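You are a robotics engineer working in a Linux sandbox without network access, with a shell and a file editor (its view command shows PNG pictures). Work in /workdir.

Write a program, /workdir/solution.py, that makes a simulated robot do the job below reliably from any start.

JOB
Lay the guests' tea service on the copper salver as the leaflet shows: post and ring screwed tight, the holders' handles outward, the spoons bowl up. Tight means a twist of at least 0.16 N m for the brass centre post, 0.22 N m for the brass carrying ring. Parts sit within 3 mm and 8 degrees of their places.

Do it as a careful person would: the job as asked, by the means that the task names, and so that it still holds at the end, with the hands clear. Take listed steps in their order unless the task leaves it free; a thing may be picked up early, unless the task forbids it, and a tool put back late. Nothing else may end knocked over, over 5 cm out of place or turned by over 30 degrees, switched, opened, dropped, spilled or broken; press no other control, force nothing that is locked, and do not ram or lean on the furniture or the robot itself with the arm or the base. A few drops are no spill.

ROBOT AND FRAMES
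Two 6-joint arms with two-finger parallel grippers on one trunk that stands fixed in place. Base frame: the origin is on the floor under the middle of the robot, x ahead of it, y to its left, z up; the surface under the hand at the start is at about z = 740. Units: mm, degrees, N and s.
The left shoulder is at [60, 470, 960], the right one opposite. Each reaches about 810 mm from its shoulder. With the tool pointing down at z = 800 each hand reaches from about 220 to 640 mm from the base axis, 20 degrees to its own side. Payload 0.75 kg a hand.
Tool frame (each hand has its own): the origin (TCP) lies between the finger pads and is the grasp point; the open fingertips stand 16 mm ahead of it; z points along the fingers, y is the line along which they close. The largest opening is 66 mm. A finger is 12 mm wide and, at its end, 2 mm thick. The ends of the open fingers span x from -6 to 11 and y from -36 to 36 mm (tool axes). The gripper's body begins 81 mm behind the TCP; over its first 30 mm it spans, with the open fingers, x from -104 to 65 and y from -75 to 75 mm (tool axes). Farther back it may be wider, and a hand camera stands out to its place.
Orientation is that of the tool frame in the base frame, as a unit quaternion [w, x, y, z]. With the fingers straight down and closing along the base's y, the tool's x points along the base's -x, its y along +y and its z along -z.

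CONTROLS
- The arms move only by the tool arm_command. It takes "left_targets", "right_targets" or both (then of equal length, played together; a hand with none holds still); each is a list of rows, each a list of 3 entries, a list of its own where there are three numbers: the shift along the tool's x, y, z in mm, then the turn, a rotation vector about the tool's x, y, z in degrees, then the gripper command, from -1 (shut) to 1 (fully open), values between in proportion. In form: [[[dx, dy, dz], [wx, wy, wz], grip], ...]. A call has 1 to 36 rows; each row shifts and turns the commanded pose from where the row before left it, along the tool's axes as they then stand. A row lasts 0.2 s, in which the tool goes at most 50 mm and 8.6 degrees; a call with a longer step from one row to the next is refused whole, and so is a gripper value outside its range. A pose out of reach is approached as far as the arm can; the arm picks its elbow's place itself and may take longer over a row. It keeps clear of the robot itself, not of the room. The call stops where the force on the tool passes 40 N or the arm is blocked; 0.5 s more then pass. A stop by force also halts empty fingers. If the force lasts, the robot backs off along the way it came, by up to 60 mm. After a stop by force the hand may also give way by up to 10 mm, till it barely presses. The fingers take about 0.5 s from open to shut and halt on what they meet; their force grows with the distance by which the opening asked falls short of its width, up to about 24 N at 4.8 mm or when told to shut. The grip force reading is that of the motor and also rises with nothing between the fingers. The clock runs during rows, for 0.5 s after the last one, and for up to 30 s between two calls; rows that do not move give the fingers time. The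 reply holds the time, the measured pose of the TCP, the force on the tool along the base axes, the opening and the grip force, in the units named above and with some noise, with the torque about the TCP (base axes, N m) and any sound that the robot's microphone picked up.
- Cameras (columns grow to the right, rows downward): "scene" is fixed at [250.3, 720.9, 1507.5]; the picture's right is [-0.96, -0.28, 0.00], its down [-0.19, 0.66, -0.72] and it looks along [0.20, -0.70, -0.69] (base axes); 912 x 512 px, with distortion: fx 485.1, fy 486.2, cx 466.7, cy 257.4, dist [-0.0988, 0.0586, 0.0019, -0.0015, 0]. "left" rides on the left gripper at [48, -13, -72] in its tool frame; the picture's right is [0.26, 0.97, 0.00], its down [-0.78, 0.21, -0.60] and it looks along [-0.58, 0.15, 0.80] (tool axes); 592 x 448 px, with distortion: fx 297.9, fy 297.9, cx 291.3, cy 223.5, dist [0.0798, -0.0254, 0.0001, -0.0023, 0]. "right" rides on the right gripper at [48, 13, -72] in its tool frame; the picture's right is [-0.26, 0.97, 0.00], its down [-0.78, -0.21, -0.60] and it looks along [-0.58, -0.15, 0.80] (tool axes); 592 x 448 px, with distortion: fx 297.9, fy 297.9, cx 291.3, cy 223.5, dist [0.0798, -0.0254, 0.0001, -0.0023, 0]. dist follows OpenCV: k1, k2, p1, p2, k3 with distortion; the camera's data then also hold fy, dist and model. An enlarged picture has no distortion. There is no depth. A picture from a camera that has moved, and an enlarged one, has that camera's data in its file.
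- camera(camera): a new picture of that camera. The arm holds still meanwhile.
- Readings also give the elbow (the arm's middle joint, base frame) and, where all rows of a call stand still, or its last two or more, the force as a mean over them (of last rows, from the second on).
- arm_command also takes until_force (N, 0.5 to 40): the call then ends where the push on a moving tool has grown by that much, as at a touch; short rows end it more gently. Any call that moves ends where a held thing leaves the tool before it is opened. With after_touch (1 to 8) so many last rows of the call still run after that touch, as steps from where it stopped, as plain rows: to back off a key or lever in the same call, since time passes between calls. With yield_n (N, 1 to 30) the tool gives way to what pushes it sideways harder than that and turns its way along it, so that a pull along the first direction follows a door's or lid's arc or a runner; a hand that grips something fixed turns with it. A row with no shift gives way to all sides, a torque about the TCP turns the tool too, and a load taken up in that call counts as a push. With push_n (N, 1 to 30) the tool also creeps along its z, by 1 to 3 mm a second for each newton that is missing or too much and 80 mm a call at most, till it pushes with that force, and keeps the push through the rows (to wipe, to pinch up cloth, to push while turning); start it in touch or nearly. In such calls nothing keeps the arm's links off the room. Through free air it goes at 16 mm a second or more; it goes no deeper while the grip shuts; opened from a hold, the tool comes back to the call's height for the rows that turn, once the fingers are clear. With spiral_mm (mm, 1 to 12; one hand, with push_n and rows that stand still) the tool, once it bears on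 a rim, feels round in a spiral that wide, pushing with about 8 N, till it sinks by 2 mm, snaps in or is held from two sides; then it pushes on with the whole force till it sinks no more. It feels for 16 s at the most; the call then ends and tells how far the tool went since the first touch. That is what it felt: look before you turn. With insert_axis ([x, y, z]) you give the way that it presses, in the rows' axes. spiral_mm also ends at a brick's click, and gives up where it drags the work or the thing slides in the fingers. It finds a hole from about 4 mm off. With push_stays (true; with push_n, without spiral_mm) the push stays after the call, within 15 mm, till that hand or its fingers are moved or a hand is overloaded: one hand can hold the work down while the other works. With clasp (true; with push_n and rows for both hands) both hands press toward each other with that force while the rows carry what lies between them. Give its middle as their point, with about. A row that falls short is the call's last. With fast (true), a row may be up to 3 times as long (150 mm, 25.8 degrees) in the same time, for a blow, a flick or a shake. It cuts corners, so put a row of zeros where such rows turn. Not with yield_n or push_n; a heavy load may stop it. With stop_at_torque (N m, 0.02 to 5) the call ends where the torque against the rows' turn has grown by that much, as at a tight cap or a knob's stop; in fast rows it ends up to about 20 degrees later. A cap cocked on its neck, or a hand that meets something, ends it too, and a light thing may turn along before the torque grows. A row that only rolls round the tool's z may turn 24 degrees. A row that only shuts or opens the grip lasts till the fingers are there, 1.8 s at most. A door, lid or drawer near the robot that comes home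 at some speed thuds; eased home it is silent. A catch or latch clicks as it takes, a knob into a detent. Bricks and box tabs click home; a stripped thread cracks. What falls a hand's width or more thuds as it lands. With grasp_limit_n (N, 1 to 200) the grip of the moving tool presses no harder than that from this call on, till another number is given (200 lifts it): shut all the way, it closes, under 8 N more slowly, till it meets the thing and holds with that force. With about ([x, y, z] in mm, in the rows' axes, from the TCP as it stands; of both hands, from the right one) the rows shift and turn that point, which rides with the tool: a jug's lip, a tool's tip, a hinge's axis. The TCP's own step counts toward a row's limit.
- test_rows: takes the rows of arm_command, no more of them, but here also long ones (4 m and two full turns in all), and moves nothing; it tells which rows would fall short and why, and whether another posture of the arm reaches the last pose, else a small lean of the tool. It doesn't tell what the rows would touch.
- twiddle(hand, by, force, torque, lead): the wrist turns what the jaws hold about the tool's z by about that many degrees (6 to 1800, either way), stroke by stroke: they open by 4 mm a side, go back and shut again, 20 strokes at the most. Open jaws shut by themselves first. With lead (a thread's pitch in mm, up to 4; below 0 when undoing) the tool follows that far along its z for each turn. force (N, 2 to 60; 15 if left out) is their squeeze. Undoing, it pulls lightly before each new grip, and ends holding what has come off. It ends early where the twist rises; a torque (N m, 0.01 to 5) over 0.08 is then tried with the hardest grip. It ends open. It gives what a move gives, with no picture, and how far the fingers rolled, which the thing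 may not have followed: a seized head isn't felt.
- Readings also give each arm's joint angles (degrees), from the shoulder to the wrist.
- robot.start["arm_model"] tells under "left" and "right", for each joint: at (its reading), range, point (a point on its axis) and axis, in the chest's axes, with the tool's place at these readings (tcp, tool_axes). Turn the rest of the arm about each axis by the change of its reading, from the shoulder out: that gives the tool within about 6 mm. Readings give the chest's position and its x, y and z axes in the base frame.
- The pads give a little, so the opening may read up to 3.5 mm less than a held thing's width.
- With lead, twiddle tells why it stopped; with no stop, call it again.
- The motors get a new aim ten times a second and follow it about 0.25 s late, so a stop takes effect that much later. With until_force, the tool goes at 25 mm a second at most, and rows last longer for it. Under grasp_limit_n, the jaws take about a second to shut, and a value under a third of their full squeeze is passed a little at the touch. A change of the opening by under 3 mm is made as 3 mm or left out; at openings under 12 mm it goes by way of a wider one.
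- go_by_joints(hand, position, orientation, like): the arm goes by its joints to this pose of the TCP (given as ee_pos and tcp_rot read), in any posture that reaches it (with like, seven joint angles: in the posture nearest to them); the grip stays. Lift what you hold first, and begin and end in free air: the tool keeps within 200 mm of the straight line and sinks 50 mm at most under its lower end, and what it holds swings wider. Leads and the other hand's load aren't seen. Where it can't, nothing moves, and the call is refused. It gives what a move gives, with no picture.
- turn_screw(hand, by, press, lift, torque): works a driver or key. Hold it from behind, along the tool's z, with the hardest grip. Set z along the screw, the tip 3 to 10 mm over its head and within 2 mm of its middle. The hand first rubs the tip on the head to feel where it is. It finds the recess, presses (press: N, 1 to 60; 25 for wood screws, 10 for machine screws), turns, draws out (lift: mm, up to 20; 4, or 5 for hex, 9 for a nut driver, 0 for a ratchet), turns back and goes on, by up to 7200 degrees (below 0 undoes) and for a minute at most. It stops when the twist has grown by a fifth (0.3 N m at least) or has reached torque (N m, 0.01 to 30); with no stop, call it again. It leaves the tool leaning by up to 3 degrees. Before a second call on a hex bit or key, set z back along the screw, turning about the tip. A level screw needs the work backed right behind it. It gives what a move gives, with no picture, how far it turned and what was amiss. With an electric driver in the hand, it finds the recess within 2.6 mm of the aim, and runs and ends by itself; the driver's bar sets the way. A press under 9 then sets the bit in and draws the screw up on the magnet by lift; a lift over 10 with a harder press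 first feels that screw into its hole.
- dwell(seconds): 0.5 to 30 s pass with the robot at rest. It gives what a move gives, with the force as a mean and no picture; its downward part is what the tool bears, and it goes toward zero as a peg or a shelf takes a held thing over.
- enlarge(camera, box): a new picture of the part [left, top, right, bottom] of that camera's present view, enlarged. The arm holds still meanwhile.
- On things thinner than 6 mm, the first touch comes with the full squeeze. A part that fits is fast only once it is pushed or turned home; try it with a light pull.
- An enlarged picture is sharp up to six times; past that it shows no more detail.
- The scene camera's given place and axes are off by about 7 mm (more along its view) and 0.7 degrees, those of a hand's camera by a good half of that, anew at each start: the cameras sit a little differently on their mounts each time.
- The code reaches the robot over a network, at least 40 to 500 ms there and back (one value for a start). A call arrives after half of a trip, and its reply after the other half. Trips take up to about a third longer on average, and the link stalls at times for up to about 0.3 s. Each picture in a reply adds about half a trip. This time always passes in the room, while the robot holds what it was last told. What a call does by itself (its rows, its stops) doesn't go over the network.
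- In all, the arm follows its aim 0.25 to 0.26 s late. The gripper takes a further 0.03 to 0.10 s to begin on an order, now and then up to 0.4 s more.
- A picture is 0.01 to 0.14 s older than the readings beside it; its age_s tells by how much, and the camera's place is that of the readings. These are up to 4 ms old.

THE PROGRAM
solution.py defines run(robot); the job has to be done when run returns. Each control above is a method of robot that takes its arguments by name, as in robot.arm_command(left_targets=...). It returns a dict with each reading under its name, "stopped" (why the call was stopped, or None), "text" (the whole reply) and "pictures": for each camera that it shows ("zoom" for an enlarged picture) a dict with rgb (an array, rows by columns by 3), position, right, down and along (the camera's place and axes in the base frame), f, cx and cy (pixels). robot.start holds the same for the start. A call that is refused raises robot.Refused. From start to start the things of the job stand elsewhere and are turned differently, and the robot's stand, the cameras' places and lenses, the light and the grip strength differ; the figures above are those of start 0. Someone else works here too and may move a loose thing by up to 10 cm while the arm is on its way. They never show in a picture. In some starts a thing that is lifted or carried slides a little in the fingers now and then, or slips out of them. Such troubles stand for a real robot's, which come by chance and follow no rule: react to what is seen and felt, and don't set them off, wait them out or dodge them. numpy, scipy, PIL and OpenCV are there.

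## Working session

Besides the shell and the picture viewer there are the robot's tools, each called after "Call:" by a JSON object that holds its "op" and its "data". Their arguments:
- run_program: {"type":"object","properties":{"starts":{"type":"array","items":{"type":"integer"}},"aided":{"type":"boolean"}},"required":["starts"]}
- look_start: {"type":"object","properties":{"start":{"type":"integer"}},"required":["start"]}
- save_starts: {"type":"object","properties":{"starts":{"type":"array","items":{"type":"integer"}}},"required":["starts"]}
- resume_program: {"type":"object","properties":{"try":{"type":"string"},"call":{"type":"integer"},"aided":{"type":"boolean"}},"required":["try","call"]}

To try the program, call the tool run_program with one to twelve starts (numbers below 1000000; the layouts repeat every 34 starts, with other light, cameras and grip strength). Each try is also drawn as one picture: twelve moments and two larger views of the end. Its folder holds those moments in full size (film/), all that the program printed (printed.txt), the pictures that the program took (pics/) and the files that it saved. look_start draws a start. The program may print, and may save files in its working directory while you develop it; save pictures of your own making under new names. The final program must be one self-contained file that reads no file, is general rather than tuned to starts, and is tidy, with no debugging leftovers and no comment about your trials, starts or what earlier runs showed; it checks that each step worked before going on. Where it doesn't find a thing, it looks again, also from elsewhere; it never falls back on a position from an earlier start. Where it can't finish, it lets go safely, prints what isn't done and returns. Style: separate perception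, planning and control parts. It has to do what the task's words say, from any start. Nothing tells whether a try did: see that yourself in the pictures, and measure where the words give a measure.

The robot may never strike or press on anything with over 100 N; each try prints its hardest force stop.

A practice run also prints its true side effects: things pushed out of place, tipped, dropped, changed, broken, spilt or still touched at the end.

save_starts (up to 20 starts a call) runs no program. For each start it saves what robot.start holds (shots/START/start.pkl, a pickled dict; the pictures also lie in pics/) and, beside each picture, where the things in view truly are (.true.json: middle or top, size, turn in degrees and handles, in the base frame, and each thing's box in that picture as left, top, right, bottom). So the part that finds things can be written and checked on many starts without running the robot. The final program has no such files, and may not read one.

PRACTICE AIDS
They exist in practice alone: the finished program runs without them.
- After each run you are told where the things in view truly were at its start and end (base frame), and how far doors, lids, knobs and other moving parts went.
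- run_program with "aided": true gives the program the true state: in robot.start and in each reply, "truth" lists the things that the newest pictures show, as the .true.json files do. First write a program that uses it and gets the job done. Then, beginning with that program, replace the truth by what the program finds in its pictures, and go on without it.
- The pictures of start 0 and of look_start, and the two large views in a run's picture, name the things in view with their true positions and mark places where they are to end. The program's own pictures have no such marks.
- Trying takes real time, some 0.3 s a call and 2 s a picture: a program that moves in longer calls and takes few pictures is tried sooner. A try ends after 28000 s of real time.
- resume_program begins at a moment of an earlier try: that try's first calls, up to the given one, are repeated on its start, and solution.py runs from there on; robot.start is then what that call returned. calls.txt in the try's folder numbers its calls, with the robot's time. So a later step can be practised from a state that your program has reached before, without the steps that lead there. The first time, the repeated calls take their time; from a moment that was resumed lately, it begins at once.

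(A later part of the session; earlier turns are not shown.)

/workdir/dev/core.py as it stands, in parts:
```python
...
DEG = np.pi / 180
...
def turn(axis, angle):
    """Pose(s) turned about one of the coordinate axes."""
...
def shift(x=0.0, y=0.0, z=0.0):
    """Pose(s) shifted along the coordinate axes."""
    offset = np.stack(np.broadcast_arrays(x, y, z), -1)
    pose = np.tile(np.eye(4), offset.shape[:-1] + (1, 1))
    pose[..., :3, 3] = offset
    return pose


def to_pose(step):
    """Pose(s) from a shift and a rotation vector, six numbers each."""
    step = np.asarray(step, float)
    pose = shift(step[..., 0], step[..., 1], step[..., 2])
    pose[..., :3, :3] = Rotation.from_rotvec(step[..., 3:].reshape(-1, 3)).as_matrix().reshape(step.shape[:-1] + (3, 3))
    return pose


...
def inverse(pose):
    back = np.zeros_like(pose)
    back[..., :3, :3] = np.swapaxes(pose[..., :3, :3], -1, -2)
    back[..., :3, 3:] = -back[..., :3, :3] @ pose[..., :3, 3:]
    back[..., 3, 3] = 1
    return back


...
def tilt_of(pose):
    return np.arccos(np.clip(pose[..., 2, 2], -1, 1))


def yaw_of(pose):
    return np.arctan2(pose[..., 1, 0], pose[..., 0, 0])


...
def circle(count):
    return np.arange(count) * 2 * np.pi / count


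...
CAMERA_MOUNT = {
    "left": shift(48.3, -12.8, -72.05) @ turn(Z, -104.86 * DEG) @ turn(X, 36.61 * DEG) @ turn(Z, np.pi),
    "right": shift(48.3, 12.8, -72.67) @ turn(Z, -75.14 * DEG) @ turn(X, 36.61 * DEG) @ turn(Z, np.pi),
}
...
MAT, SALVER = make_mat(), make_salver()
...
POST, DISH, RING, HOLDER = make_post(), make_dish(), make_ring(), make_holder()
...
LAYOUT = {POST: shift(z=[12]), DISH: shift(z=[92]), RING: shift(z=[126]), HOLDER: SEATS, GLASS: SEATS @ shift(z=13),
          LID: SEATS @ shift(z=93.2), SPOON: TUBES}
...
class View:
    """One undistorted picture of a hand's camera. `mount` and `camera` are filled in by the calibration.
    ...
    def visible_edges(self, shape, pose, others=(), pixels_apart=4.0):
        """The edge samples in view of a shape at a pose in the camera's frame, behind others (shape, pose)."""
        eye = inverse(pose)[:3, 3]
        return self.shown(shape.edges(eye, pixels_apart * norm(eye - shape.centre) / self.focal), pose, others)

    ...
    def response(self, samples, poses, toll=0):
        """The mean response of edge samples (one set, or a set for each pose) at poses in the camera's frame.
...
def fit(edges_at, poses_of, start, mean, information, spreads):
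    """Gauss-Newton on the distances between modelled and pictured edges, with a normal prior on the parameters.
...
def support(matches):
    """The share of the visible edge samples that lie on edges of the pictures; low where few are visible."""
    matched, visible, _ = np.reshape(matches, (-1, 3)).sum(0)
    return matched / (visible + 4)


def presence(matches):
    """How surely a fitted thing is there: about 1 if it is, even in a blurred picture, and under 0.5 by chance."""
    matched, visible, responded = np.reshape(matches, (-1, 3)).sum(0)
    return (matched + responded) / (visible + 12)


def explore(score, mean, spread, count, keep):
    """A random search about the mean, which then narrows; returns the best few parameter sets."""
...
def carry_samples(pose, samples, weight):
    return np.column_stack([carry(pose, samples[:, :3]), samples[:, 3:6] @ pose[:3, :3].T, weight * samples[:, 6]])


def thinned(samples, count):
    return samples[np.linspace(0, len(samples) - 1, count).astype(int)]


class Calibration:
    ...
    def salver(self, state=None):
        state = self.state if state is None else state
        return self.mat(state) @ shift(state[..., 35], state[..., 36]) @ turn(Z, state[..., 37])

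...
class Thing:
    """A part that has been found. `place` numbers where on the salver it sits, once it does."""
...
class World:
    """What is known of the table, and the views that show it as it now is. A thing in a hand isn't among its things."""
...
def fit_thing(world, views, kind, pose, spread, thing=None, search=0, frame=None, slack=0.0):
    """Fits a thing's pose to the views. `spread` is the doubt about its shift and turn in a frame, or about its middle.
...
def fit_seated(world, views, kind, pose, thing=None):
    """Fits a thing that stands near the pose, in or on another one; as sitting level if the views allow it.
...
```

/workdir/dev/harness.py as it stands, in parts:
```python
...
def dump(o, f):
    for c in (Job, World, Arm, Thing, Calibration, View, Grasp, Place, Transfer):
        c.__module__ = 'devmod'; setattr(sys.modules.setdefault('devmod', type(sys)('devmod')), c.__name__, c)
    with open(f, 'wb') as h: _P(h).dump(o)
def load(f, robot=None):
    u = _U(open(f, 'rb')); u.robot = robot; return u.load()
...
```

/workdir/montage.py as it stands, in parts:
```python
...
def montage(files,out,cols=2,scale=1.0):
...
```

```bash
cd /workdir && sed -n 1,400p runs/043_start89/calls.txt | sed -n '236,262p;296,362p' | tr '\n' ';'; echo; cat runs/043_start89/pics/342_zoom.json; cat dev/harness.py
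```

```text
236 443.1 s arm_command;237 444.6 s arm_command;238 444.9 s enlarge;239 448.2 s arm_command;240 456.2 s arm_command;241 458.3 s arm_command;242 459.9 s arm_command;243 460.2 s enlarge;244 462.4 s arm_command;245 463.8 s arm_command;246 466.0 s arm_command;247 467.0 s arm_command;248 468.5 s arm_command;249 470.1 s arm_command;250 471.8 s arm_command;251 473.2 s arm_command;252 474.3 s arm_command;253 475.7 s arm_command;254 478.4 s arm_command;255 479.6 s arm_command;256 479.9 s enlarge;257 483.6 s arm_command;258 489.0 s arm_command;259 492.6 s arm_command;260 493.0 s enlarge;261 495.4 s arm_command;262 497.0 s arm_command;296 562.2 s arm_command;297 563.9 s arm_command;298 564.2 s enlarge;299 566.4 s arm_command;300 568.1 s arm_command;301 568.4 s enlarge;302 571.7 s arm_command;303 573.2 s arm_command;304 574.7 s arm_command;305 576.1 s arm_command;306 577.5 s arm_command;307 579.0 s arm_command;308 580.4 s arm_command;309 581.9 s arm_command;310 583.3 s arm_command;311 584.5 s arm_command;312 585.3 s arm_command;313 586.3 s go_by_joints;314 589.1 s arm_command;315 590.3 s arm_command;316 592.0 s arm_command;317 595.4 s arm_command;318 595.7 s enlarge;319 600.7 s arm_command;320 601.0 s enlarge;321 603.1 s arm_command;322 608.7 s arm_command;323 611.4 s arm_command;324 611.7 s enlarge;325 615.3 s arm_command;326 618.4 s arm_command;327 620.2 s arm_command;328 620.5 s enlarge;329 622.6 s arm_command;330 625.9 s arm_command;331 626.2 s enlarge;332 631.9 s arm_command;333 632.2 s enlarge;334 635.3 s arm_command;335 635.6 s enlarge;336 642.0 s arm_command;337 642.4 s enlarge;338 649.4 s arm_command;339 649.7 s enlarge;340 657.1 s arm_command;341 657.4 s enlarge;342 665.7 s arm_command;343 666.2 s enlarge;344 674.7 s arm_command;345 680.8 s arm_command;346 681.1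 s enlarge;347 685.4 s arm_command;348 685.8 s enlarge;349 692.1 s arm_command;350 692.4 s enlarge;351 695.8 s arm_command;352 696.1 s enlarge;353 700.7 s arm_command;354 701.0 s enlarge;355 709.3 s arm_command;356 709.6 s enlarge;357 713.3 s arm_command;358 713.6 s enlarge;359 721.2 s arm_command;360 724.8 s arm_command;361 725.1 s enlarge;362 730.5 s arm_command;
{"position": [428.4, 137.5, 1041.5], "right": [0.7139, 0.6952, -0.0841], "down": [0.6067, -0.5542, 0.5699], "along": [0.3495, -0.4579, -0.8175], "f": 310.0, "cx": 289.8, "cy": 224.6, "age_s": 0.039}# ---------------------------------------------------------------- dev harness
import sys, pickle, time, io, traceback, os
np.set_printoptions(suppress=True, linewidth=220, precision=2)
class _P(pickle.Pickler):
    def persistent_id(s, o):
        if isinstance(o, Kind): return 'kind:' + o.name
        if isinstance(o, Tap): return 'robot'
class _U(pickle.Unpickler):
    def persistent_load(s, i): return s.robot if i == 'robot' else {k.name: k for k in KINDS}[i[5:]]
    def find_class(s, m, n): return globals()[n] if n in ('Job','World','Arm','Thing','Calibration','View','Grasp','Place','Transfer') else super().find_class(m, n)
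def dump(o, f):
    for c in (Job, World, Arm, Thing, Calibration, View, Grasp, Place, Transfer):
        c.__module__ = 'devmod'; setattr(sys.modules.setdefault('devmod', type(sys)('devmod')), c.__name__, c)
    with open(f, 'wb') as h: _P(h).dump(o)
def load(f, robot=None):
    u = _U(open(f, 'rb')); u.robot = robot; return u.load()
class Tap:
    def __init__(s, robot): s.robot, s.start, s.Refused, s.n, s.last, s.t, s.verbose = robot, robot.start, robot.Refused, 0, robot.start, 0, False
    def __getattr__(s, name):
        def call(**k):
            s.n += 1
            r = getattr(s.robot, name)(**k)
            if 'time_s' in r: s.last, s.t = r, r['time_s']
            if r.get('pictures'): s.pic = list(r['pictures'].values())[0]
            if r.get('stopped') or 'sound' in r or 'heard' in r.get('text', '') or s.verbose: log('  !', name, r.get('stopped'), [l for l in r['text'].split('\n') if not l.startswith(('left', 'right', 'chest', 'time'))])
            return r
        return call
TAP = None
def log(*a): print(f'[{TAP.n} {TAP.t:.0f}s {time.process_time():.0f}c]' if TAP else '', *a, flush=True)
def pstr(p): return f'{p[:3,3].round(1)} t{tilt_of(p)/DEG:.1f} y{yaw_of(p)/DEG:.0f}'
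def sstr(p): return to_step(p) / [1, 1, 1, DEG, DEG, DEG]
def wrap_fn(owner, name, after=None, before=None):
    f = getattr(owner, name) if owner else globals()[name]
    def g(*a, **k):
        if before: before(*a, **k)
        r = f(*a, **k)
        if after: after(r, *a, **k)
        return r
    setattr(owner, name, g) if owner else globals().__setitem__(name, g)
def overlay(view, rgb, items, k=1.5):
    im = cv2.resize(np.ascontiguousarray(rgb[..., ::-1]), None, fx=k, fy=k, interpolation=cv2.INTER_CUBIC); b = inverse(view.camera)
    for shape, pose, col in items:
        s = view.visible_edges(shape, b @ pose, [(a, b @ c) for a, c, _ in items if c is not pose], 6 / k)
        for p in view.project(carry(b @ pose, s[:, :3])): cv2.circle(im, tuple((((p + .5) * k - .5) * 16).astype(int).tolist()), 11, col, -1, cv2.LINE_AA, 4)
    return im
def world_items(w): return [(SALVER, w.calibration.salver(), (255, 0, 255)), (MAT, w.calibration.mat(), (255, 0, 255))] + [(t.kind.shape, t.pose, (0, 255, 0)) for t in w.things]
def checkpoint(job, extra=None):
    v, job.world.views = job.world.views, []
    dump((job, extra), f'state_{TAP.n}.pkl'); job.world.views = v; log('checkpoint', TAP.n)
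def trace():
    def pic(v, arm):
        v.call = TAP.n; cv2.imwrite(f'look_{TAP.n}.png', TAP.pic['rgb'][..., ::-1])
    wrap_fn(Arm, 'picture', pic)
    def loc(r, w, v, held=None):
        log(' locate', v.hand, r, 'mat', w.calibration.state[32:] / [1, 1, DEG, 1, 1, DEG], 'trim', sstr(inverse(tool_pose(v.hand, v.joints + w.calibration.joint_errors(v.hand, v.joints))) @ v.tool), 'tool', v.tool[:3, 3].round())
    def loc0(w, v, held=None):
        dump((w.calibration, w.things, held, v.hand, v.joints, v.opening, v.focal, v.centre, v.beside), f'look_{v.call}.pkl')
    wrap_fn(World, 'locate', loc, loc0)
    wrap_fn(None, 'refine', lambda r, w, vs, kind, pose, *a, **k: log('  refine', kind.name, pstr(r[0]), 'moved', (r[0][:3, 3] - pose[:3, 3]).round(1), 'sup', round(support(r[1]), 2), 'pre', round(presence(r[1]), 2), r[1][:, 1].round()))
    last = {}
    wrap_fn(None, 'fit_thing', lambda r, *a, **k: last.update(m=r[1], p=r[0]))
    wrap_fn(None, 'fit_held', lambda r, w, v, kind, ih: log('  held', kind.name, *(('change', sstr(r @ inverse(ih)).round(1), 'foot', r[:3, 3].round(1), 'dfoot', (r - ih)[:3, 3].round(1), pstr(v[0].tool @ r)) if r is not None else ('NOT SEEN',)), 'sup', round(support(last['m']), 2), 'pre', round(presence(last['m']), 2), last['m'][:, 1].round(), 'gap', v[0].opening))
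    wrap_fn(None, 'fit_seated', lambda r, w, vs, kind, pose, *a, **k: log('  seated', kind.name, pstr(r[0]), 'moved', (r[0][:3, 3] - pose[:3, 3]).round(1), 'sup', round(support(r[1]), 2), 'pre', round(presence(r[1]), 2), r[1][:, 1].round()))
    wrap_fn(None, 'vanished', lambda r, *a: r and log('  VANISHED', [(t.kind.name, pstr(t.pose)) for t in r]))
    wrap_fn(None, 'recognise', lambda r, w, lo, hi, le, a: log('RECOGNISE', lo, hi, le, a, len(w.views), 'views; missing', [k.name for k in w.missing()], *([f'\n    T {t.kind.name} {t.middle.round()} t{tilt_of(t.pose)/DEG:.0f} {t.place}' for t in w.things if not hasattr(t, 'told') and not setattr(t, 'told', 1)])))
    def po(r, w, t, *a):
        l = min(inverse(w.calibration.salver() @ LAYOUT[t.kind]) @ t.pose, key=lambda p: norm(p[:3, 3])); h = t.kind.height / 2 * UP
        log('PLACE', t.kind.name, r, 'off', (carry(l, h) - h).round(1), f'tilt {tilt_of(l)/DEG:.1f} yaw {yaw_of(l)/DEG:.0f}')
    wrap_fn(World, 'place_of', po)
    wrap_fn(Job, 'fill', None, lambda job, kind, name: (checkpoint(job), log('FILL', kind.name, name)))
    wrap_fn(Setback, '__init__', lambda r, s, m: log('SETBACK', m))
    def sl(r, arm, tool, speed=STEADY, point=TCP, *a, **k):
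        log('   slide', speed, 'err', carry(arm.tool, point) - carry(tool, point), sstr(inverse(tool) @ arm.tool)[3:], 'F', arm.readings['wrist_force'])
    wrap_fn(Arm, 'slide', sl)
    n0 = [0]
    wrap_fn(Arm, 'settle', lambda r, arm, tool, point=TCP, *a, **k: log('   settle', TAP.n - n0[0], 'err', carry(arm.tool, point) - carry(tool, point)), lambda *a, **k: n0.__setitem__(0, TAP.n))
    wrap_fn(Arm, 'dip', lambda r, arm, tool, point, b: log('   dip err', carry(arm.tool, point) - carry(tool, point), 'F', arm.readings['wrist_force']))
    wrap_fn(Arm, 'twist', lambda r, arm, ax, ang, p: log('   twist', round(ang / DEG), p, r, 'roll', round(arm.reading[5] / DEG), arm.tool[:3, 3], 'F', arm.readings['wrist_force'], arm.gap))
    wrap_fn(Job, 'close_on', lambda r, job, t, tool: t.kind in TIGHT and log('  runout', job.grasp.runout.round(1), job.grasp.pose[:3, 3]))
    wrap_fn(Job, 'inspect', None, lambda job, *a: (checkpoint(job), log('FILL inspect')))
    wrap_fn(None, 'plan_pull', lambda r, w: log('plan pull', r and (r[0], r[1][:3, 3], r[2])))
    wrap_fn(None, 'plan_watch', lambda r, w, c, h, j, p, a: log('plan watch', len(r) and (tool_pose(h, r[0]) @ CAMERA_MOUNT[h])[:3, 3] - p[:3, 3], a))
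    wrap_fn(Job, 'has_gone_in', lambda r, job, p, h: job.held.kind is SPOON and log('  LOWER gone in', r, (carry(job.arm.tool @ job.in_hand, p.depth * UP) - p.pose[:3, 3])[:2]))
    wrap_fn(Job, 'draw_out', lambda r, job, d: log('  DRAWN'))
    wrap_fn(Job, 'lower', lambda r, *a: log('  LOWER short', round(r, 1)))
    wrap_fn(Arm, 'set_opening', lambda r, arm, o, *a, **k: log('   grip', o, 'gap', arm.gap, arm.readings['grasp_force']))
    wrap_fn(None, 'plan_transfer', lambda r, *a: log('plan', r and (r.thing.kind.name, pstr(r.thing.pose), r.hand, round(r.cost, 1), r.via and r.via.pose[:3, 3])))
    wrap_fn(None, 'plan_grip', lambda r, w, p, *a: log(' grip', r and (r[0], 'w', grasps_of(p.thing.kind)[r[0]].width, r[1][:3, 3], r[1][:3, 2])))
    wrap_fn(None, 'plan_release', lambda r, c, h, g, *a: log(' release', r and (r[0].name, pstr(r[1]), (r[1] @ g.pose)[:3, 2])))
def trace_follow():
    st={}
    def b(arm,way,*a,**k): st['q']=arm.joints; st['r']=arm.reading; st['t']=TAP.t
    def a(r,arm,way,speed,*a,**k):
        g=np.atleast_2d(way)[-1]; log('      f',round(speed),'want',(g-st['q'])/DEG,'err',(arm.joints-g)/DEG)
    wrap_fn(Arm,'follow',a,b)
true_run = run
def resume(robot, path):
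    job, _ = load(path, robot); job.uncalibrated = []
    job.lay(); job.finish(); log('DUE', [(k.name, n) for k, n in job.due()])
def main(robot): true_run(robot)
def run(robot):
    global TAP
    sys.stdout = open('out.txt', 'w'); TAP = Tap(robot); trace()
    try: main(TAP)
    except Exception: traceback.print_exc(file=sys.stdout)
    log('end')
```

```bash
cd /workdir && P=runs/043_start89/pics; python3 - <<'E'
import cv2,sys
sys.path.insert(0,'.')
from montage import montage
P='runs/043_start89/pics/'
ims=[cv2.imread(P+f'{n}_zoom.png') for n in (333,342,359,362,373,378)]
montage(ims,'v/m.png',3,0.9)
E
grep -n "RING" src/b_models.py src/d_planning.py src/e_control.py; sed -n '/^def close_on/,/^def draw_out/p;/def approach/,/def draw_out/p' src/f_job.py
```

```text
src/b_models.py:336:POST, DISH, RING, HOLDER = make_post(), make_dish(), make_ring(), make_holder()
src/b_models.py:339:LAYOUT = {POST: shift(z=[12]), DISH: shift(z=[92]), RING: shift(z=[126]), HOLDER: SEATS, GLASS: SEATS @ shift(z=13),
src/b_models.py:342:TIGHT = {POST: 0.16, RING: 0.22}        # N m
src/d_planning.py:56:        column = [thing for thing in world.others(without) if thing.place is not None and thing.kind in (POST, DISH, RING)]
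src/d_planning.py:247:DEPTHS = {POST: 10.0, DISH: 44.0, RING: 10.0, HOLDER: 7.0, GLASS: 22.0, LID: 6.0, SPOON: 40.0}
    def approach(self, plan):
        """Brings the open fingers to just before the plan's thing, looking at it on the way; returns the tool's goal."""
        self.use(plan.hand)
        arm, thing = self.arm, plan.thing
        tool = self.grip_for(plan)
        for _ in range(3):
            arm.opening = max(plan.grasp.opening, 40)
            self.go(self.reach(tool @ shift(z=-plan.grasp.back)))
            self.sight(thing)
            tool = self.grip_for(plan, tool)
            if alike(arm.tool, tool @ shift(z=-plan.grasp.back), 14, 14 * DEG):
                break
        else:
            raise Setback(f"the hand doesn't come to rest before the {thing.kind.name}")
        self.grasp, arm.opening = plan.grasp, plan.grasp.opening
        arm.slide(tool @ shift(z=8 - self.grasp.back))
        arm.slide(tool @ shift(z=-self.grasp.depth - 4))
        level, before = self.grasp.pose[2, 3] * UP, thing.pose
        self.sight(thing)
        if thing.kind is HOLDER and abs(yaw_of(inverse(before) @ thing.pose)) > 10 * DEG:
            raise Setback("the holder's handle isn't where it was")
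        tool = shift(*carry(thing.pose, level) - carry(before, level)) @ tool
        arm.settle(tool @ shift(z=-self.grasp.depth - 4), tolerances=(1, 4, 1.5))
        return tool

    def close_on(self, thing, tool):
        """Takes hold of the thing with the tool at a pose. For a lying spoon, the fingertips feel for the ground."""
        arm = self.arm
        arm.slide(tool, SLOW)
        if thing.kind is SPOON and not thing.socketed:
            arm.dip(tool, FINGERTIP * UP, PRESS)
        else:
            arm.settle(tool)
        arm.set_opening(0, thing.kind.mass, LIGHT_GRIP if thing.socketed else FULL_GRIP)
        self.world.views.clear()
        if arm.gap < 2 or not self.grasp.suits(arm.gap):
            arm.relax()
            arm.set_opening(self.grasp.opening)
            raise Setback(f"the fingers didn't close on the {thing.kind.name}")
        miss = inverse(tool) @ arm.tool
        miss[1, 3] = 0
        self.held, self.grasp = thing, self.grasp.shifted_to(self.grasp.pose @ miss)
        self.world.things.remove(thing)

    def draw_out(self, depth):
```

View /workdir/v/m.png

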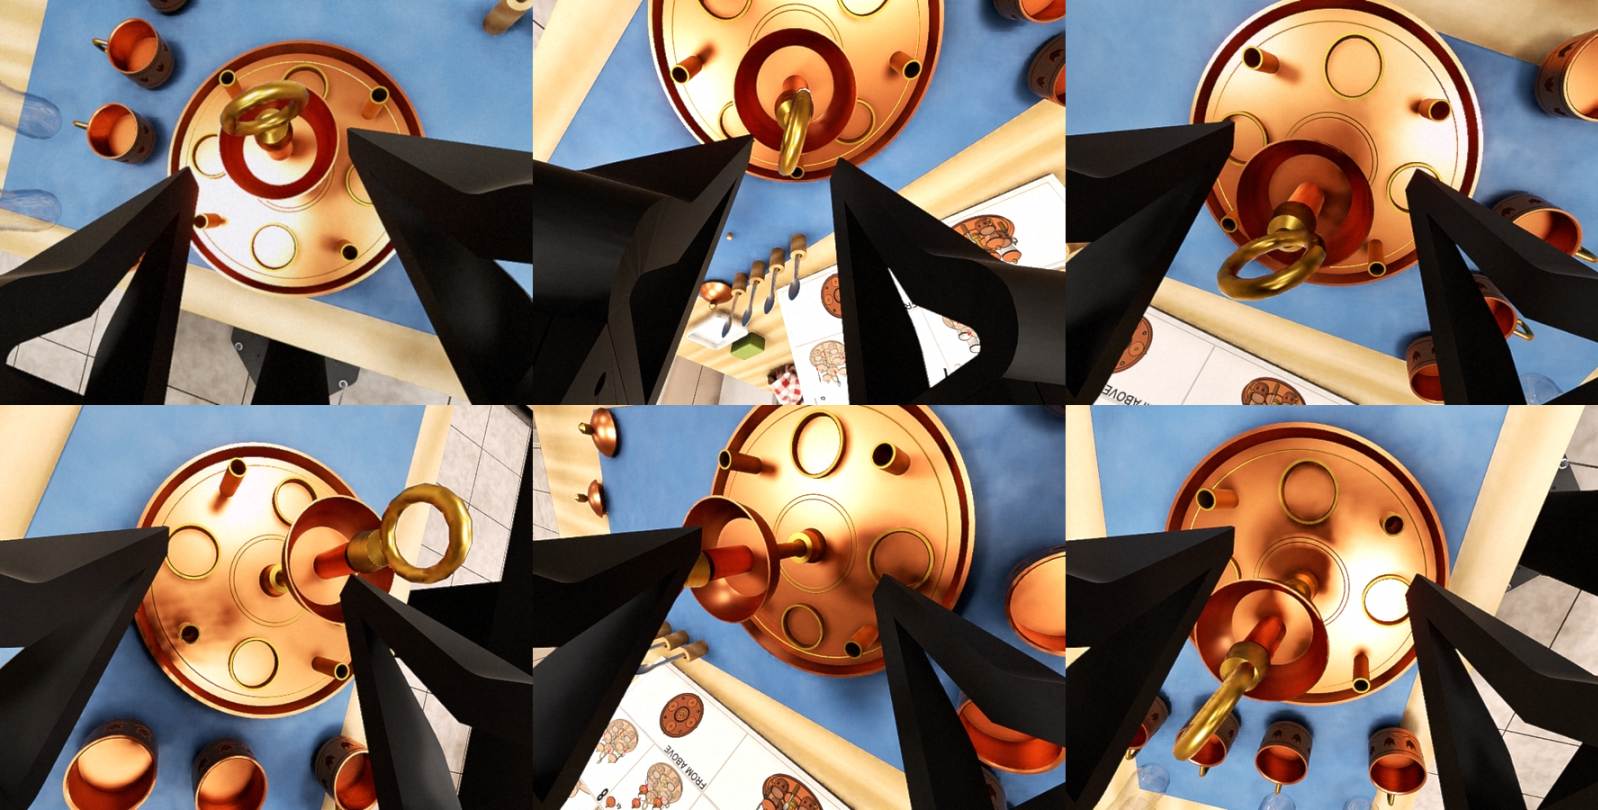

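```bash
cd /workdir && python3 build.py && sed -n '/^def make_ring/,/^def make_holder/p' src/b_models.py; grep -n "THREAD_DEPTH" src/*.py; grep -n "def picture" -A12 src/e_control.py; grep -n "CAMERA_MOUNT =" -A4 src/*.py; cat > dev/t95.py <<'E'
from core import *
import json, pickle, sys
np.set_printoptions(suppress=True, precision=2, linewidth=200)
P='/workdir/runs/043_start89/pics/'
def pstr(p): return f'{p[:3,3].round(1)} t{tilt_of(p)/DEG:.1f} y{yaw_of(p)/DEG:.0f}'
w=World(); w.calibration.state[32:]=[485,70,0,-12,10,3*DEG]
sal,mat=w.calibration.salver(),w.calibration.mat()
for k in (POST,DISH):
    t=Thing(k,sal@LAYOUT[k][0]); t.place=0; w.things.append(t)
out={}
for n in (333,338,342,359,362,366,370,373,375,378,380,382,384,386,390):
    j=json.load(open(P+f'{n}_zoom.json')); j['rgb']=cv2.imread(P+f'{n}_zoom.png')[...,::-1]
    cam=np.eye(4); cam[:3,:3]=np.column_stack([j['right'],j['down'],j['along']]); cam[:3,3]=j['position']
    u,_,vt=np.linalg.svd(cam[:3,:3]); cam[:3,:3]=u@vt
    v=View('left',j,None,40 if n in (338,342,370) else 66); v.mount=CAMERA_MOUNT['left']; v.camera=cam
    def poses_of(s): return [inverse(cam@to_pose(s))@sal]
    def edges_at(poses):
        bodies=[(SALVER,poses[0])]+[(t.kind.shape,poses[0]@inverse(sal)@t.pose) for t in w.things]
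        return [(v,np.vstack([carry_samples(inverse(poses[0])@p,v.visible_edges(s,p,bodies[:i]+bodies[i+1:],5),1) for i,(s,p) in enumerate(bodies)]))]
    sp=np.r_[7,7,7,np.full(3,3*DEG)]; z=np.zeros(6)
    ol=thinned(edges_at(poses_of(z))[0][1],120)
    st=explore(lambda s:v.response(ol,poses_of(s)[0]),z,np.diag(sp),40000,4)
    s,_,m=max((fit(edges_at,poses_of,s0,z,np.diag(sp**-2),(4,3,2,1.4,1)) for s0 in st),key=lambda r:r[2][0,0])
    v.camera=cam@to_pose(s); print(n,s/[1,1,1,DEG,DEG,DEG],round(support(m),2),flush=True); out[n]=(v.camera,v.opening,support(m))
pickle.dump(out,open('cams89.pkl','wb'))
E
cd dev && time python3 t95.py
```

```text
def make_ring():
    angle = np.arange(14) * np.pi / 6
    hoop = Piece(np.column_stack([16.8 + 3.3 * np.cos(angle), 3.3 * np.sin(angle)]), shift(z=33) @ turn(X, np.pi / 2),
                 crease=np.pi)
    sites = [Site((0, 0, 49.8), 6.6, FLAT, 8, aside=1, spare=24)] + [
        Site((0, 0, 33), 40.2, (0, np.pi), depth, hold, aside=aside)
        for depth, hold, aside in ((12, 0.3, 3.5), (20, 0.7, 3.5), (3, 1.3, 3.5), (3, 1.3, 6))]
    return Kind("ring", 1, [Piece([(4, 2), (5.2, 0), (10.55, 0), (8.7, 12), (5, 16), (0, 16)]), hoop], sites, (0, 99), np.pi)


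def make_dish():
    outside, tube = [(0, 0), (26, 0), (34, 7), (38, 22)], [(9, 1.2), (9, 34), (4.2, 34), (4.2, 1)]
    return Kind("dish", 1, [Piece(outside + [(36.7, 22), (33, 7.8), (25.7, 1.2)] + tube, crease=38 * DEG)],
                [Site((0, 0, 27), 18, depth=8)], (0, 158))


def make_spoon():
    angle = np.linspace(0, np.pi / 2, 6)
    back = np.column_stack([9.3 * np.sin(angle), -4.6 * np.cos(angle)])
    bowl = Piece(np.vstack([back, back[::-1] * [0.93, 0.85]]),
                 shift(0, 2.6, 89.6) @ turn(X, -np.pi / 2) @ np.diag([1, 1.645, 1, 1]), crease=50 * DEG)
    stem = [(4.07, 0), (3.8, 45), (2.0, 73.6)]
    lines = [line((sx * r0, sy * 1.1, z0), (sx * r1, sy * 1.1, z1), ((sx, 0, 0), (0, sy, 0)), False)
             for (r0, z0), (r1, z1) in zip(stem, stem[1:]) for sx in (1, -1) for sy in (1, -1)]
    lines += [line((-3.6, sy * 1.1, 0), (3.6, sy * 1.1, 0), (-UP, (0, sy, 0)), False) for sy in (1, -1)]
    angle = np.linspace(-np.pi / 2, np.pi / 2, 11)
    bulk = [Piece(np.column_stack([9.3 * np.cos(angle), 89.6 + 15.3 * np.sin(angle)]), np.diag([1, 0.25, 1, 1])),
            Piece(stem, np.diag([1, 0.3, 1, 1]))]
    sites = [Site((0, 0, 90), 4.8, FLAT, 10, spare=27), Site((0, 0, 92), 4.8, FLAT, 5, 1.0, spare=27),
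             *(Site((0, 0, 55), 7.2, (0, np.pi), 0.8, 6.0, aside=aside, spare=20) for aside in (-0.8, 7.7))]
    return Kind("spoon", 4, [bowl], sites, (0, 90), np.pi, lines, bulk, 0.02)


FLAT = (np.pi / 2, -np.pi / 2)      # the headings that pinch a thing in the x-z plane by its faces
STANDS = shift(144.6, -135.0 - 42.0 * np.arange(4))
SEATS = turn(Z, circle(4)) @ shift(80, 0, SALVER_FLOOR)
TUBES = turn(Z, circle(4) + np.pi / 4) @ shift(94, 0, SALVER_FLOOR) @ turn(Z, np.pi / 2)
MAT, SALVER = make_mat(), make_salver()
MAT_SKIN, SALVER_SKIN = (np.vstack([piece.skin(4.5) for piece in shape.pieces]) for shape in (MAT, SALVER))
SALVER_SKIN = SALVER_SKIN[SALVER_SKIN[:, 2] > SALVER_FLOOR + 1]
SPOON_SPIN = 0.0        # the leaflet turns the hollow of each bowl along a radius of the salver
POST, DISH, RING, HOLDER = make_post(), make_dish(), make_ring(), make_holder()
GLASS, LID, SPOON = make_glass(), make_lid(), make_spoon()
# The leaflet: where the things of each kind go in the salver's frame, in the order of its steps.
LAYOUT = {POST: shift(z=[12]), DISH: shift(z=[92]), RING: shift(z=[126]), HOLDER: SEATS, GLASS: SEATS @ shift(z=13),
          LID: SEATS @ shift(z=93.2), SPOON: TUBES}
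KINDS = tuple(LAYOUT)
TIGHT = {POST: 0.16, RING: 0.22}        # N m
THREAD_DEPTH = 5.0                      # from where a thread takes hold to where it is home
GLASS_BAND = carry(turn(Z, circle(40)), [28.0, 0, 83.8])
HANDLE_SPINS = wrap(circle(240))
HANDLES, HOLDER_CUP = make_handles(HANDLE_SPINS), Shape(HOLDER.shape.pieces[:1])
src/b_models.py:343:THREAD_DEPTH = 5.0                      # from where a thread takes hold to where it is home
src/c_perception.py:408:        waist, rise = (20 if kind is SPOON else kind.height / 2) * UP, THREAD_DEPTH * (kind in TIGHT and not thing.tight)
src/f_job.py:339:            return height < 3 + THREAD_DEPTH * (place.skew_cost > 0)
src/f_job.py:381:        seat = shift(*seat[:3, 3] + UP * np.clip(thing.pose[2, 3] - seat[2, 3], 0, THREAD_DEPTH))
78:    def picture(self):
79-        picture = self.call("enlarge", camera=self.hand, box=[0, 0, 592, 448])["pictures"]["zoom"]
80-        return View(self.hand, picture, self.reading, self.gap)
81-
82-    def agree_with(self, view):
83-        """Takes the view's word for where the tool is, as long as the arm stays near."""
84-        self.trim = view.tool @ inverse(tool_pose(self.hand, self.joints))
85-
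86-    def anchor(self):
87-        """Makes the aim known again, by an absolute move to where the arm stands."""
88-        aim = self.aim_for(self.reading)
89-        pose = tool_pose(self.hand, aim)
90-        self.note(self.call("go_by_joints", hand=self.hand, position=pose[:3, 3].tolist(), like=self.readings["joint angles"],
src/a_geometry.py:122:CAMERA_MOUNT = {
src/a_geometry.py-123-    "left": shift(48.3, -12.8, -72.05) @ turn(Z, -104.86 * DEG) @ turn(X, 36.61 * DEG) @ turn(Z, np.pi),
src/a_geometry.py-124-    "right": shift(48.3, 12.8, -72.67) @ turn(Z, -75.14 * DEG) @ turn(X, 36.61 * DEG) @ turn(Z, np.pi),
src/a_geometry.py-125-}
src/a_geometry.py-126-
333 [  9.36 -10.4   -3.17  -1.03  -0.92  -4.  ] 0.6
338 [-9.29 14.18 12.93 -2.74  5.07  0.02] 0.69
342 [-9.83 14.28 13.35 -2.53  5.15  0.52] 0.73
359 [-19.48  -2.57   9.73  -5.27   1.92  -0.98] 0.71
362 [ -3.02 -19.86   7.82  -2.99  -2.6   -3.1 ] 0.79
366 [-17.4   10.18   6.52  -5.51   1.65  -0.84] 0.83
370 [-10.63  14.02  13.17  -2.66   5.22   0.14] 0.74
373 [-9.6  -2.53 16.07 -3.14  3.96  1.24] 0.86
375 [ -4.86 -15.55  -0.37  -2.6   -2.23  -4.66] 0.78
378 [  1.06 -13.44  -4.89  -0.72  -3.57  -3.34] 0.79
380 [-11.5   -3.22   6.02  -5.37   1.88  -1.54] 0.79
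382 [10.35  5.39 -1.45  4.2   0.6  -0.35] 0.75
384 [-13.01  -1.4    2.81  -5.12   0.25  -1.59] 0.83
386 [ 6.05  5.2   0.49  3.79 -0.4  -2.53] 0.74
390 [-2.83 -1.22  0.04 -2.93 -0.39 -4.69] 0.66
real	0m10.947s
user	0m12.041s
sys	0m0.425s
```

```bash
cd /workdir/dev && cat > t96.py <<'E'
from core import *
import json, pickle, sys, time
np.set_printoptions(suppress=True, precision=2, linewidth=200)
P='/workdir/runs/043_start89/pics/'
def pstr(p): return f'{p[:3,3].round(1)} t{tilt_of(p)/DEG:.1f} y{yaw_of(p)/DEG:.0f}'
w=World(); w.calibration.state[32:]=[485,70,0,-12,10,3*DEG]
sal,mat=w.calibration.salver(),w.calibration.mat()
for k in (POST,DISH):
    t=Thing(k,sal@LAYOUT[k][0]); t.place=0; w.things.append(t)
V={}
for n,(cam,op,s) in pickle.load(open('cams89.pkl','rb')).items():
    j=json.load(open(P+f'{n}_zoom.json')); j['rgb']=cv2.imread(P+f'{n}_zoom.png')[...,::-1]
    v=View('left',j,None,op); v.mount=CAMERA_MOUNT['left']; v.camera=cam; V[n]=v
seat=sal@LAYOUT[RING][0]
if __name__=='__main__':
  print('seat',pstr(seat))
  for ns in [(n,) for n in V]+[(359,362,366),(373,375,378),(373,375,378,380,382,384,386,390)]:
    vs=[V[n] for n in ns]
    p,m=fit_seated(w,vs,RING,seat)
    best=max((fit_thing(w,vs,RING,seat@shift(z=5)@turn(Z,a),np.r_[2,2,3,3*DEG,3*DEG,10*DEG],None,600,slack=1.0*(len(vs)>1)) for a in circle(24)[:12]),key=lambda r:presence(r[1]))
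    print(ns,pstr(p),round(presence(m),2),m[:,1].round(),'| best',pstr(best[0]),round(presence(best[1]),2),flush=True)
E
time python3 t96.py
```

```text
seat [473.  80. 878.] t0.0 y3
(333,) [472.2  79.3 884.9] t1.3 y122 1.07 [180.] | best [472.   79.1 885.9] t1.4 y123 1.12
(338,) [473.4  79.2 879.6] t1.2 y121 1.19 [124.] | best [472.3  80.6 886.4] t0.5 y122 1.27
(342,) [473.   79.2 880.7] t0.2 y121 1.15 [149.] | best [472.  80. 886.] t0.4 y121 1.21
(359,) [472.2  79.8 883. ] t0.9 y121 1.2 [221.] | best [472.8  78.9 883.1] t1.3 y121 1.24
(362,) [472.4  80.  883.1] t1.3 y125 1.28 [170.] | best [473.4  79.  883.2] t1.2 y125 1.3
(366,) [473.7  77.3 880.9] t2.9 y129 0.83 [80.] | best [472.1  80.5 883.1] t0.7 y71 1.09
(370,) [472.3  79.9 884.6] t0.8 y71 1.11 [157.] | best [472.2  80.  885.1] t0.7 y72 1.13
(373,) [473.9  78.9 881.6] t2.0 y3 0.84 [18.] | best [473.3  80.3 882.8] t1.3 y138 0.85
(375,) [473.7  79.1 884. ] t0.6 y47 1.03 [211.] | best [474.   79.1 884.9] t1.0 y46 1.05
(378,) [473.1  79.2 881.9] t1.3 y59 1.15 [171.] | best [473.5  78.9 882.6] t1.2 y59 1.15
(380,) [472.7  80.2 883.1] t1.1 y58 1.22 [118.] | best [472.2  79.8 883.4] t0.7 y59 1.23
(382,) [473.  80. 878.] t0.0 y3 0.0 [0.] | best [473.  80. 883.] t0.0 y3 0.0
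(384,) [473.6  80.6 882.7] t0.9 y59 1.09 [85.] | best [473.6  80.5 882.9] t0.6 y59 1.11
(386,) [470.8  78.9 879.4] t4.4 y20 0.86 [112.] | best [473.6  80.9 883.6] t1.2 y-172 1.08
(390,) [473.8  81.1 880.3] t0.5 y2 0.31 [39.] | best [474.3  80.  881. ] t0.4 y0 0.33
(359, 362, 366) [472.1  79.6 882.9] t1.2 y123 1.15 [217. 174.  74.] | best [473.2  79.1 883.2] t1.2 y123 1.19
(373, 375, 378) [473.3  79.2 882. ] t0.7 y49 0.84 [ 16. 204. 172.] | best [473.3  79.3 882.1] t0.4 y48 0.88
(373, 375, 378, 380, 382, 384, 386, 390) [473.4  79.2 882.5] t1.3 y51 0.82 [ 16. 208. 168. 124.   0.  87.  89.  30.] | best [473.4  79.8 883.3] t0.5 y59 0.97
real	0m24.133s
user	0m23.261s
sys	0m0.250s
```

```bash
cd /workdir && sed -n 1,130p src/d_planning.py; grep -n "def plan_look" -A45 src/d_planning.py; grep -n "return Kind(\"post\"" -A3 src/b_models.py; grep -n "def twist" -A22 src/e_control.py; grep -n "def call" -A22 src/e_control.py; grep -n "def relax" -A10 src/e_control.py;  grep -n "def set_opening" -A22 src/e_control.py; grep -n "def empty" -B1 -A5 src/e_control.py
```

```text
# ======================================================================================================================
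# Planning
# ======================================================================================================================

JOINT_LOW = np.array([-130, -95, 24, -110, 9, -166]) * DEG
JOINT_HIGH = np.array([130, 69, 166, 110, 121, 166]) * DEG
JOINT_EASE = np.array([10, 6, 22, 50, 23, 20]) * DEG       # nearer than this to a limit, a posture is less welcome
LONGEST_SPAN, EASY_SPAN = 600.0, 592.0                      # from the shoulder to the wrist
EASY_EFFORT, MOST_EFFORT = 10.2, 11.9                       # N m; between these the shoulder lifts only slowly
CARRY_HEIGHT = 852.0                                        # over all loose things but the post, wherever they may be
HOVER = 12.0                                                # over the rim that a thing is put into
RELAY_COST = 4.0                                            # of setting a thing down and taking it anew
CLOSE_COST = 8.0                                            # of a pose that leaves next to no room


def strain(joints):
    """A cost that grows towards the limits of the joints; infinite beyond them."""
    room = np.minimum(joints - JOINT_LOW, JOINT_HIGH - joints)
    return np.where(np.all(room > 0, -1), np.sum(np.maximum(1 - room / JOINT_EASE, 0) ** 2, -1), np.inf)


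def within_reach(hand, tools, point=np.zeros(3), span=LONGEST_SPAN):
    """The tool pose(s), leaned about a point of the tool as far as the arm's length demands, and those leans."""
    pivot = carry(tools, point)
    to_wrist, to_shoulder = wrist_of(tools) - pivot, SHOULDER[hand] - pivot
    a, b = norm(to_wrist), norm(to_shoulder)
    lean = np.maximum(np.arccos(np.clip(np.sum(to_wrist * to_shoulder, -1) / (a * b), -1, 1))
                      - np.arccos(np.clip((a * a + b * b - span ** 2) / (2 * a * b), -1, 1)), 0)
    return turned_about(pivot, unit(np.cross(to_wrist, to_shoulder)) * lean[..., None]) @ tools, lean


def between(start, end, count):
    """Poses along the straight way from one pose to another, both included."""
    share = np.linspace(0, 1, count)[:, None]
    poses = start @ to_pose(share * to_step(inverse(start) @ end))
    poses[:, :3, 3] = start[:3, 3] + share * (end[:3, 3] - start[:3, 3])
    return poses


class Clutter:
    """All that the arm has to keep clear of: a height map grown by several margins, and the column on the salver.

    The column's dish overhangs, so it is kept as a table of distances by radius and height instead. `close` is the
    cost of going very close to things.
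    """

    STEP, LOW, SIZE = 2.5, np.array([0.0, -700.0]), np.array([400, 640])
    MARGINS = (0, 2.5, 5, 7.5, 10, 15)

    def __init__(self, world, without=None, unseen=0.0, close=CLOSE_COST):
        self.finger_costs = np.array([np.inf, close, 2, 0.8, 0.3, 0.1, 0])          # by the number of margins that are kept
        self.body_costs = np.array([np.inf, np.inf, close, 3, 1.2, 0.4, 0])
        mat, salver = world.calibration.mat(), world.calibration.salver()
        column = [thing for thing in world.others(without) if thing.place is not None and thing.kind in (POST, DISH, RING)]
        self.axis, free = salver[:3, 3].astype(np.float32), np.ones((64, 220), np.uint8)
        for thing in column:
            free[self.column_cells(carry(thing.pose, thing.kind.fine_skin))] = 0
        self.column = cv2.distanceTransform(free, cv2.DIST_L2, 5)
        cells = np.column_stack(grid(*(low + self.STEP * np.arange(size) for low, size in zip(self.LOW, self.SIZE)), [0]))
        tops = np.maximum(self.surroundings(world, cells), unseen)
        points = np.vstack([carry(salver, SALVER_SKIN), carry(mat, MAT_SKIN)] + [
            carry(thing.pose, thing.kind.skin) for thing in world.others(without) if thing not in column])
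        np.maximum.at(tops, self.cells(points), points[:, 2])
        tops, ground = (layer.reshape(self.SIZE).astype(np.float32) for layer in (tops, world.level(cells)))
        self.maps = []
        for margin in self.MARGINS:
            disc = cv2.getStructuringElement(cv2.MORPH_ELLIPSE, (2 * int(margin / self.STEP) + 1,) * 2)
            self.maps.append(np.maximum(cv2.dilate(tops, disc) + margin, cv2.dilate(ground, disc) + 0.4 * margin - 1.2).ravel())

    @staticmethod
    def surroundings(world, cells):
        """The heights of the robot's own stand, of the leaflet, and of what else may stand behind the mat."""
        back = inverse(world.calibration.mat())
        x, y, _ = carry(back, cells).T
        beside = [points[:, 1].min() - 12 for points in (carry(back @ thing.pose, thing.kind.hull) for thing in world.things)
                  if points[:, 0].max() > LEAFLET_FOOT and points[:, 1].min() > 100]
        leaflet = (x > LEAFLET_FOOT) & (y > LEAFLET_SPAN[0]) & (y < min(beside + [LEAFLET_SPAN[1]]))
        return np.max([np.where(leaflet, np.minimum(TABLE_Z + 2.5 * (x - LEAFLET_FOOT), 1020), 0),
                       np.where((x > LEAFLET_FOOT - 15) & (y <= LEAFLET_SPAN[0] - 100), TABLE_Z + 50, 0),
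                       np.where(cells[:, 0] < 178, 838, 0)]
                      + [np.where(norm(cells[:, :2] - shoulder[:2]) < 95, 1030, 0) for shoulder in SHOULDER.values()], 0)

    def keep_off(self, hand, joints, distance):
        """Adds an arm, with all that lies under it and so far about it."""
        frames, taken = joint_frames(hand, joints), np.zeros(self.SIZE, np.uint8)
        corners = np.array([(frames[i][1::-1, 3] - self.LOW[::-1]) / self.STEP for i in (2, 3, 6)], np.int32)
        cv2.polylines(taken, [corners], False, 1, int(2 * distance / self.STEP))
        self.maps = [np.where(taken.ravel(), np.float32(np.inf), heights) for heights in self.maps]
        return self

    def cells(self, points):
        i, j = (np.clip((points[..., axis] - np.float32(self.LOW[axis])) * np.float32(1 / self.STEP) + np.float32(0.5),
                        0, int(self.SIZE[axis]) - 1).astype(np.int32) for axis in (X, Y))
        return i * int(self.SIZE[1]) + j

    def column_cells(self, points):
        x, y, z = (points[..., axis] - self.axis[axis] for axis in (X, Y, Z))
        return np.minimum(np.sqrt(x * x + y * y) + 0.5, 63).astype(np.int32), np.clip(z + 0.5, 0, 219).astype(np.int32)

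    def margins_kept(self, points, sag=0.0):
        """For each set of points, how many of the margins all of them keep."""
        cells, heights = self.cells(points), points[..., 2] - np.float32(sag)
        kept, live = np.full(len(points), len(self.maps)), np.arange(len(points))
        for heightmap in self.maps[::-1]:
            live = live[np.any(heights[live] < heightmap[cells[live]], 1)]
            kept[live] -= 1
        gap = self.column[self.column_cells(points[kept > 0])].min(1, initial=99)
        kept[kept > 0] = np.minimum(kept[kept > 0], np.searchsorted(self.MARGINS, gap - 1))
        return kept

    def room(self, hand, joints, openings, load=np.zeros((0, 3)), stride=1):
        """The margins that the fingers and their load keep, and those that the rest of the arm keeps."""
        frames = joint_frames(hand, joints)
        tools = frames[-1].astype(np.float32)
        finger, kept = FINGER_SKIN[::stride].astype(np.float32), []
        for side in (1, -1):
            moved = tools @ shift(y=side * np.broadcast_to(openings, len(tools)) / 2).astype(np.float32)
            kept.append(self.margins_kept(carry(moved, finger * np.float32([1, side, 1]))))
        kept.append(self.margins_kept(carry(tools, load.astype(np.float32))))
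        body = np.concatenate([carry(tools, BODY_SKIN[hand][::stride].astype(np.float32)),
                               carry(frames[3].astype(np.float32), FOREARM_SKIN[::stride].astype(np.float32))], 1)
        return np.min(kept, 0), self.margins_kept(body, 3.0)

    def cost(self, hand, joints, openings):
        costs = np.zeros(len(joints))
        for stride in (13, 1):
            live = np.isfinite(costs)
            fingers, body = self.room(hand, joints[live], openings[live], stride=stride)
480:def plan_look(clutter, hand, joints, spots, needs, earlier):
481-    """The posture whose picture does most for the spots' needs, and its gain.
482-
483-    It keeps away from the places of the earlier views' cameras.
484-    """
485-    targets = spots[RANDOM.choice(len(spots), 5000, p=needs / needs.sum())]
486-    cameras, postures = viewpoints(clutter, hand, targets, (0, 0.8), (220, 340))
487-    if not len(cameras):
488-        return None, 0.0
489-    gains = coverage(hand, cameras, spots) @ needs
490-    merits = gains * (1 - 0.05 * np.abs(postures - joints).max(1))
491-    for view in earlier:
492-        merits *= np.clip(norm(cameras[:, :3, 3] - view.camera[:3, 3]) / 120, 0.3, 1)
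493-    return postures[merits.argmax()], gains[merits.argmax()]
494-
495-
496-def plan_watch(world, clutter, hand, joints, pose, direction):
497-    """The postures from which a hand's camera best shows the handle of a spoon at a pose, looking along a direction."""
498-    handle = carry(pose, np.linspace(0, 70, 11)[:, None] * UP)
499-    cameras, postures = viewpoints(clutter, hand, np.tile(handle[3], (10000, 1)), (0.6, 1.05), (260, 460))
500-    rays = cameras[:, :3, 3] - handle[0]
501-    merits = np.abs(rays @ direction) / norm(rays) ** 2 * (1 - 0.1 * np.abs(postures - joints).max(1))
502-    tried = np.argsort(-merits)[::4]
503-    for i in tried:
504-        merits[i] *= (1.02 - np.any([shape.hides(carry(inverse(at), handle), carry(inverse(at), cameras[i, :3, 3]))
505-                                     for shape, at in world.bodies()], 0).mean()) ** 1.5
506-    return postures[tried[np.argsort(-merits[tried])[:6]]]
507-
508-
509-PULL = 38.0                 # how far from the middle of the mat the salver may be drawn
510-PULL_OPENING, PULL_BACK = 40.0, 45.0
511-EASY_DISTANCE = 556.0       # from a shoulder to where its hand works upright over the post
512-
513-
514-def plan_pull(world):
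515-    """How to slide the salver nearer by one of its tubes: the hand, the tool's pose and the shift; None if needless."""
516-    salver, mat = world.calibration.salver(), world.calibration.mat()
517-    hand, other = sorted(SIDE, key=lambda hand: norm((salver[:3, 3] - SHOULDER[hand])[:2]))
518-
519-    def remoteness(spots):
520-        return norm(spots - SHOULDER[hand][:2]) + 0.35 * norm(spots - SHOULDER[other][:2])
521-
522-    ways = np.linspace(salver[:2, 3], carry(mat @ turn(Z, circle(36)), [PULL, 0, 0])[:, :2], 7)[1:]
523-    loose = [carry(thing.pose, thing.kind.hull) for thing in world.things if not world.on_salver(thing)]
524-    room = cKDTree(np.vstack(loose + [carry(mat, MAT_SKIN)])[:, :2]).query(ways)[0]
525-    costs = remoteness(ways) + 10 * np.maximum(SALVER_RADIUS + 12 - np.minimum.accumulate(room), 0)
292:    return Kind("post", 1, [Piece(profile)], [Site((0, 0, 73), 27.6, aside=0)], (0, 90), mass=0.24)
293-
294-
295-def make_ring():
199:    def twist(self, posture, angle, force):
200-        """Rolls the hand on, while the arm keeps a posture and presses down with about that force. Returns the torque."""
201-        aim = self.aim_for(posture, np.eye(6)[1])
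202-        aim[1] += self.SAG[1] * force * lever_of(self.hand, posture) / 1000
203-        aim[5] = self.aim[5] + angle
204-        self.send([aim])
205-        return self.readings["torque"][2]
206-
207-    def roll(self, angle):
208-        """Rolls the free hand about its own axis."""
209-        self.send(self.aim_for(self.reading) + np.outer([0, angle], np.eye(6)[5]))
210-
211-    def relax(self):
212-        """Stops pressing on whatever the hand touches."""
213-        self.send([self.aim_for(self.reading)])
214-
215-    def set_opening(self, opening, mass=0.0, grip=FULL_GRIP):
216-        """Opens or shuts the fingers; `mass` is that of what they then hold."""
217-        self.opening, self.grip, self.mass = opening, grip, mass
218-        self.send([self.aim_for(self.reading) if self.aim is None else self.aim])
71:    def call(self, control, **arguments):
72-        try:
73-            return getattr(self.robot, control)(**arguments)
74-        except self.robot.Refused as refusal:
75-            self.aim = None
76-            raise Setback(f"the {self.hand} arm refused: {refusal}") from refusal
77-
78-    def picture(self):
79-        picture = self.call("enlarge", camera=self.hand, box=[0, 0, 592, 448])["pictures"]["zoom"]
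80-        return View(self.hand, picture, self.reading, self.gap)
81-
82-    def agree_with(self, view):
83-        """Takes the view's word for where the tool is, as long as the arm stays near."""
84-        self.trim = view.tool @ inverse(tool_pose(self.hand, self.joints))
85-
86-    def anchor(self):
87-        """Makes the aim known again, by an absolute move to where the arm stands."""
88-        aim = self.aim_for(self.reading)
89-        pose = tool_pose(self.hand, aim)
90-        self.note(self.call("go_by_joints", hand=self.hand, position=pose[:3, 3].tolist(), like=self.readings["joint angles"],
91-                            orientation=np.roll(Rotation.from_matrix(pose[:3, :3]).as_quat(), 1).tolist()))
92-        self.aim, self.command = aim, pose
93-
211:    def relax(self):
212-        """Stops pressing on whatever the hand touches."""
213-        self.send([self.aim_for(self.reading)])
214-
215-    def set_opening(self, opening, mass=0.0, grip=FULL_GRIP):
216-        """Opens or shuts the fingers; `mass` is that of what they then hold."""
217-        self.opening, self.grip, self.mass = opening, grip, mass
218-        self.send([self.aim_for(self.reading) if self.aim is None else self.aim])
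215:    def set_opening(self, opening, mass=0.0, grip=FULL_GRIP):
216-        """Opens or shuts the fingers; `mass` is that of what they then hold."""
217-        self.opening, self.grip, self.mass = opening, grip, mass
218-        self.send([self.aim_for(self.reading) if self.aim is None else self.aim])
58-    @property
59:    def empty(self):
60-        """Whether the fingers have shut on nothing."""
61-        return self.gap < 0.5
62-
63-    @property
64-    def joints(self):
```

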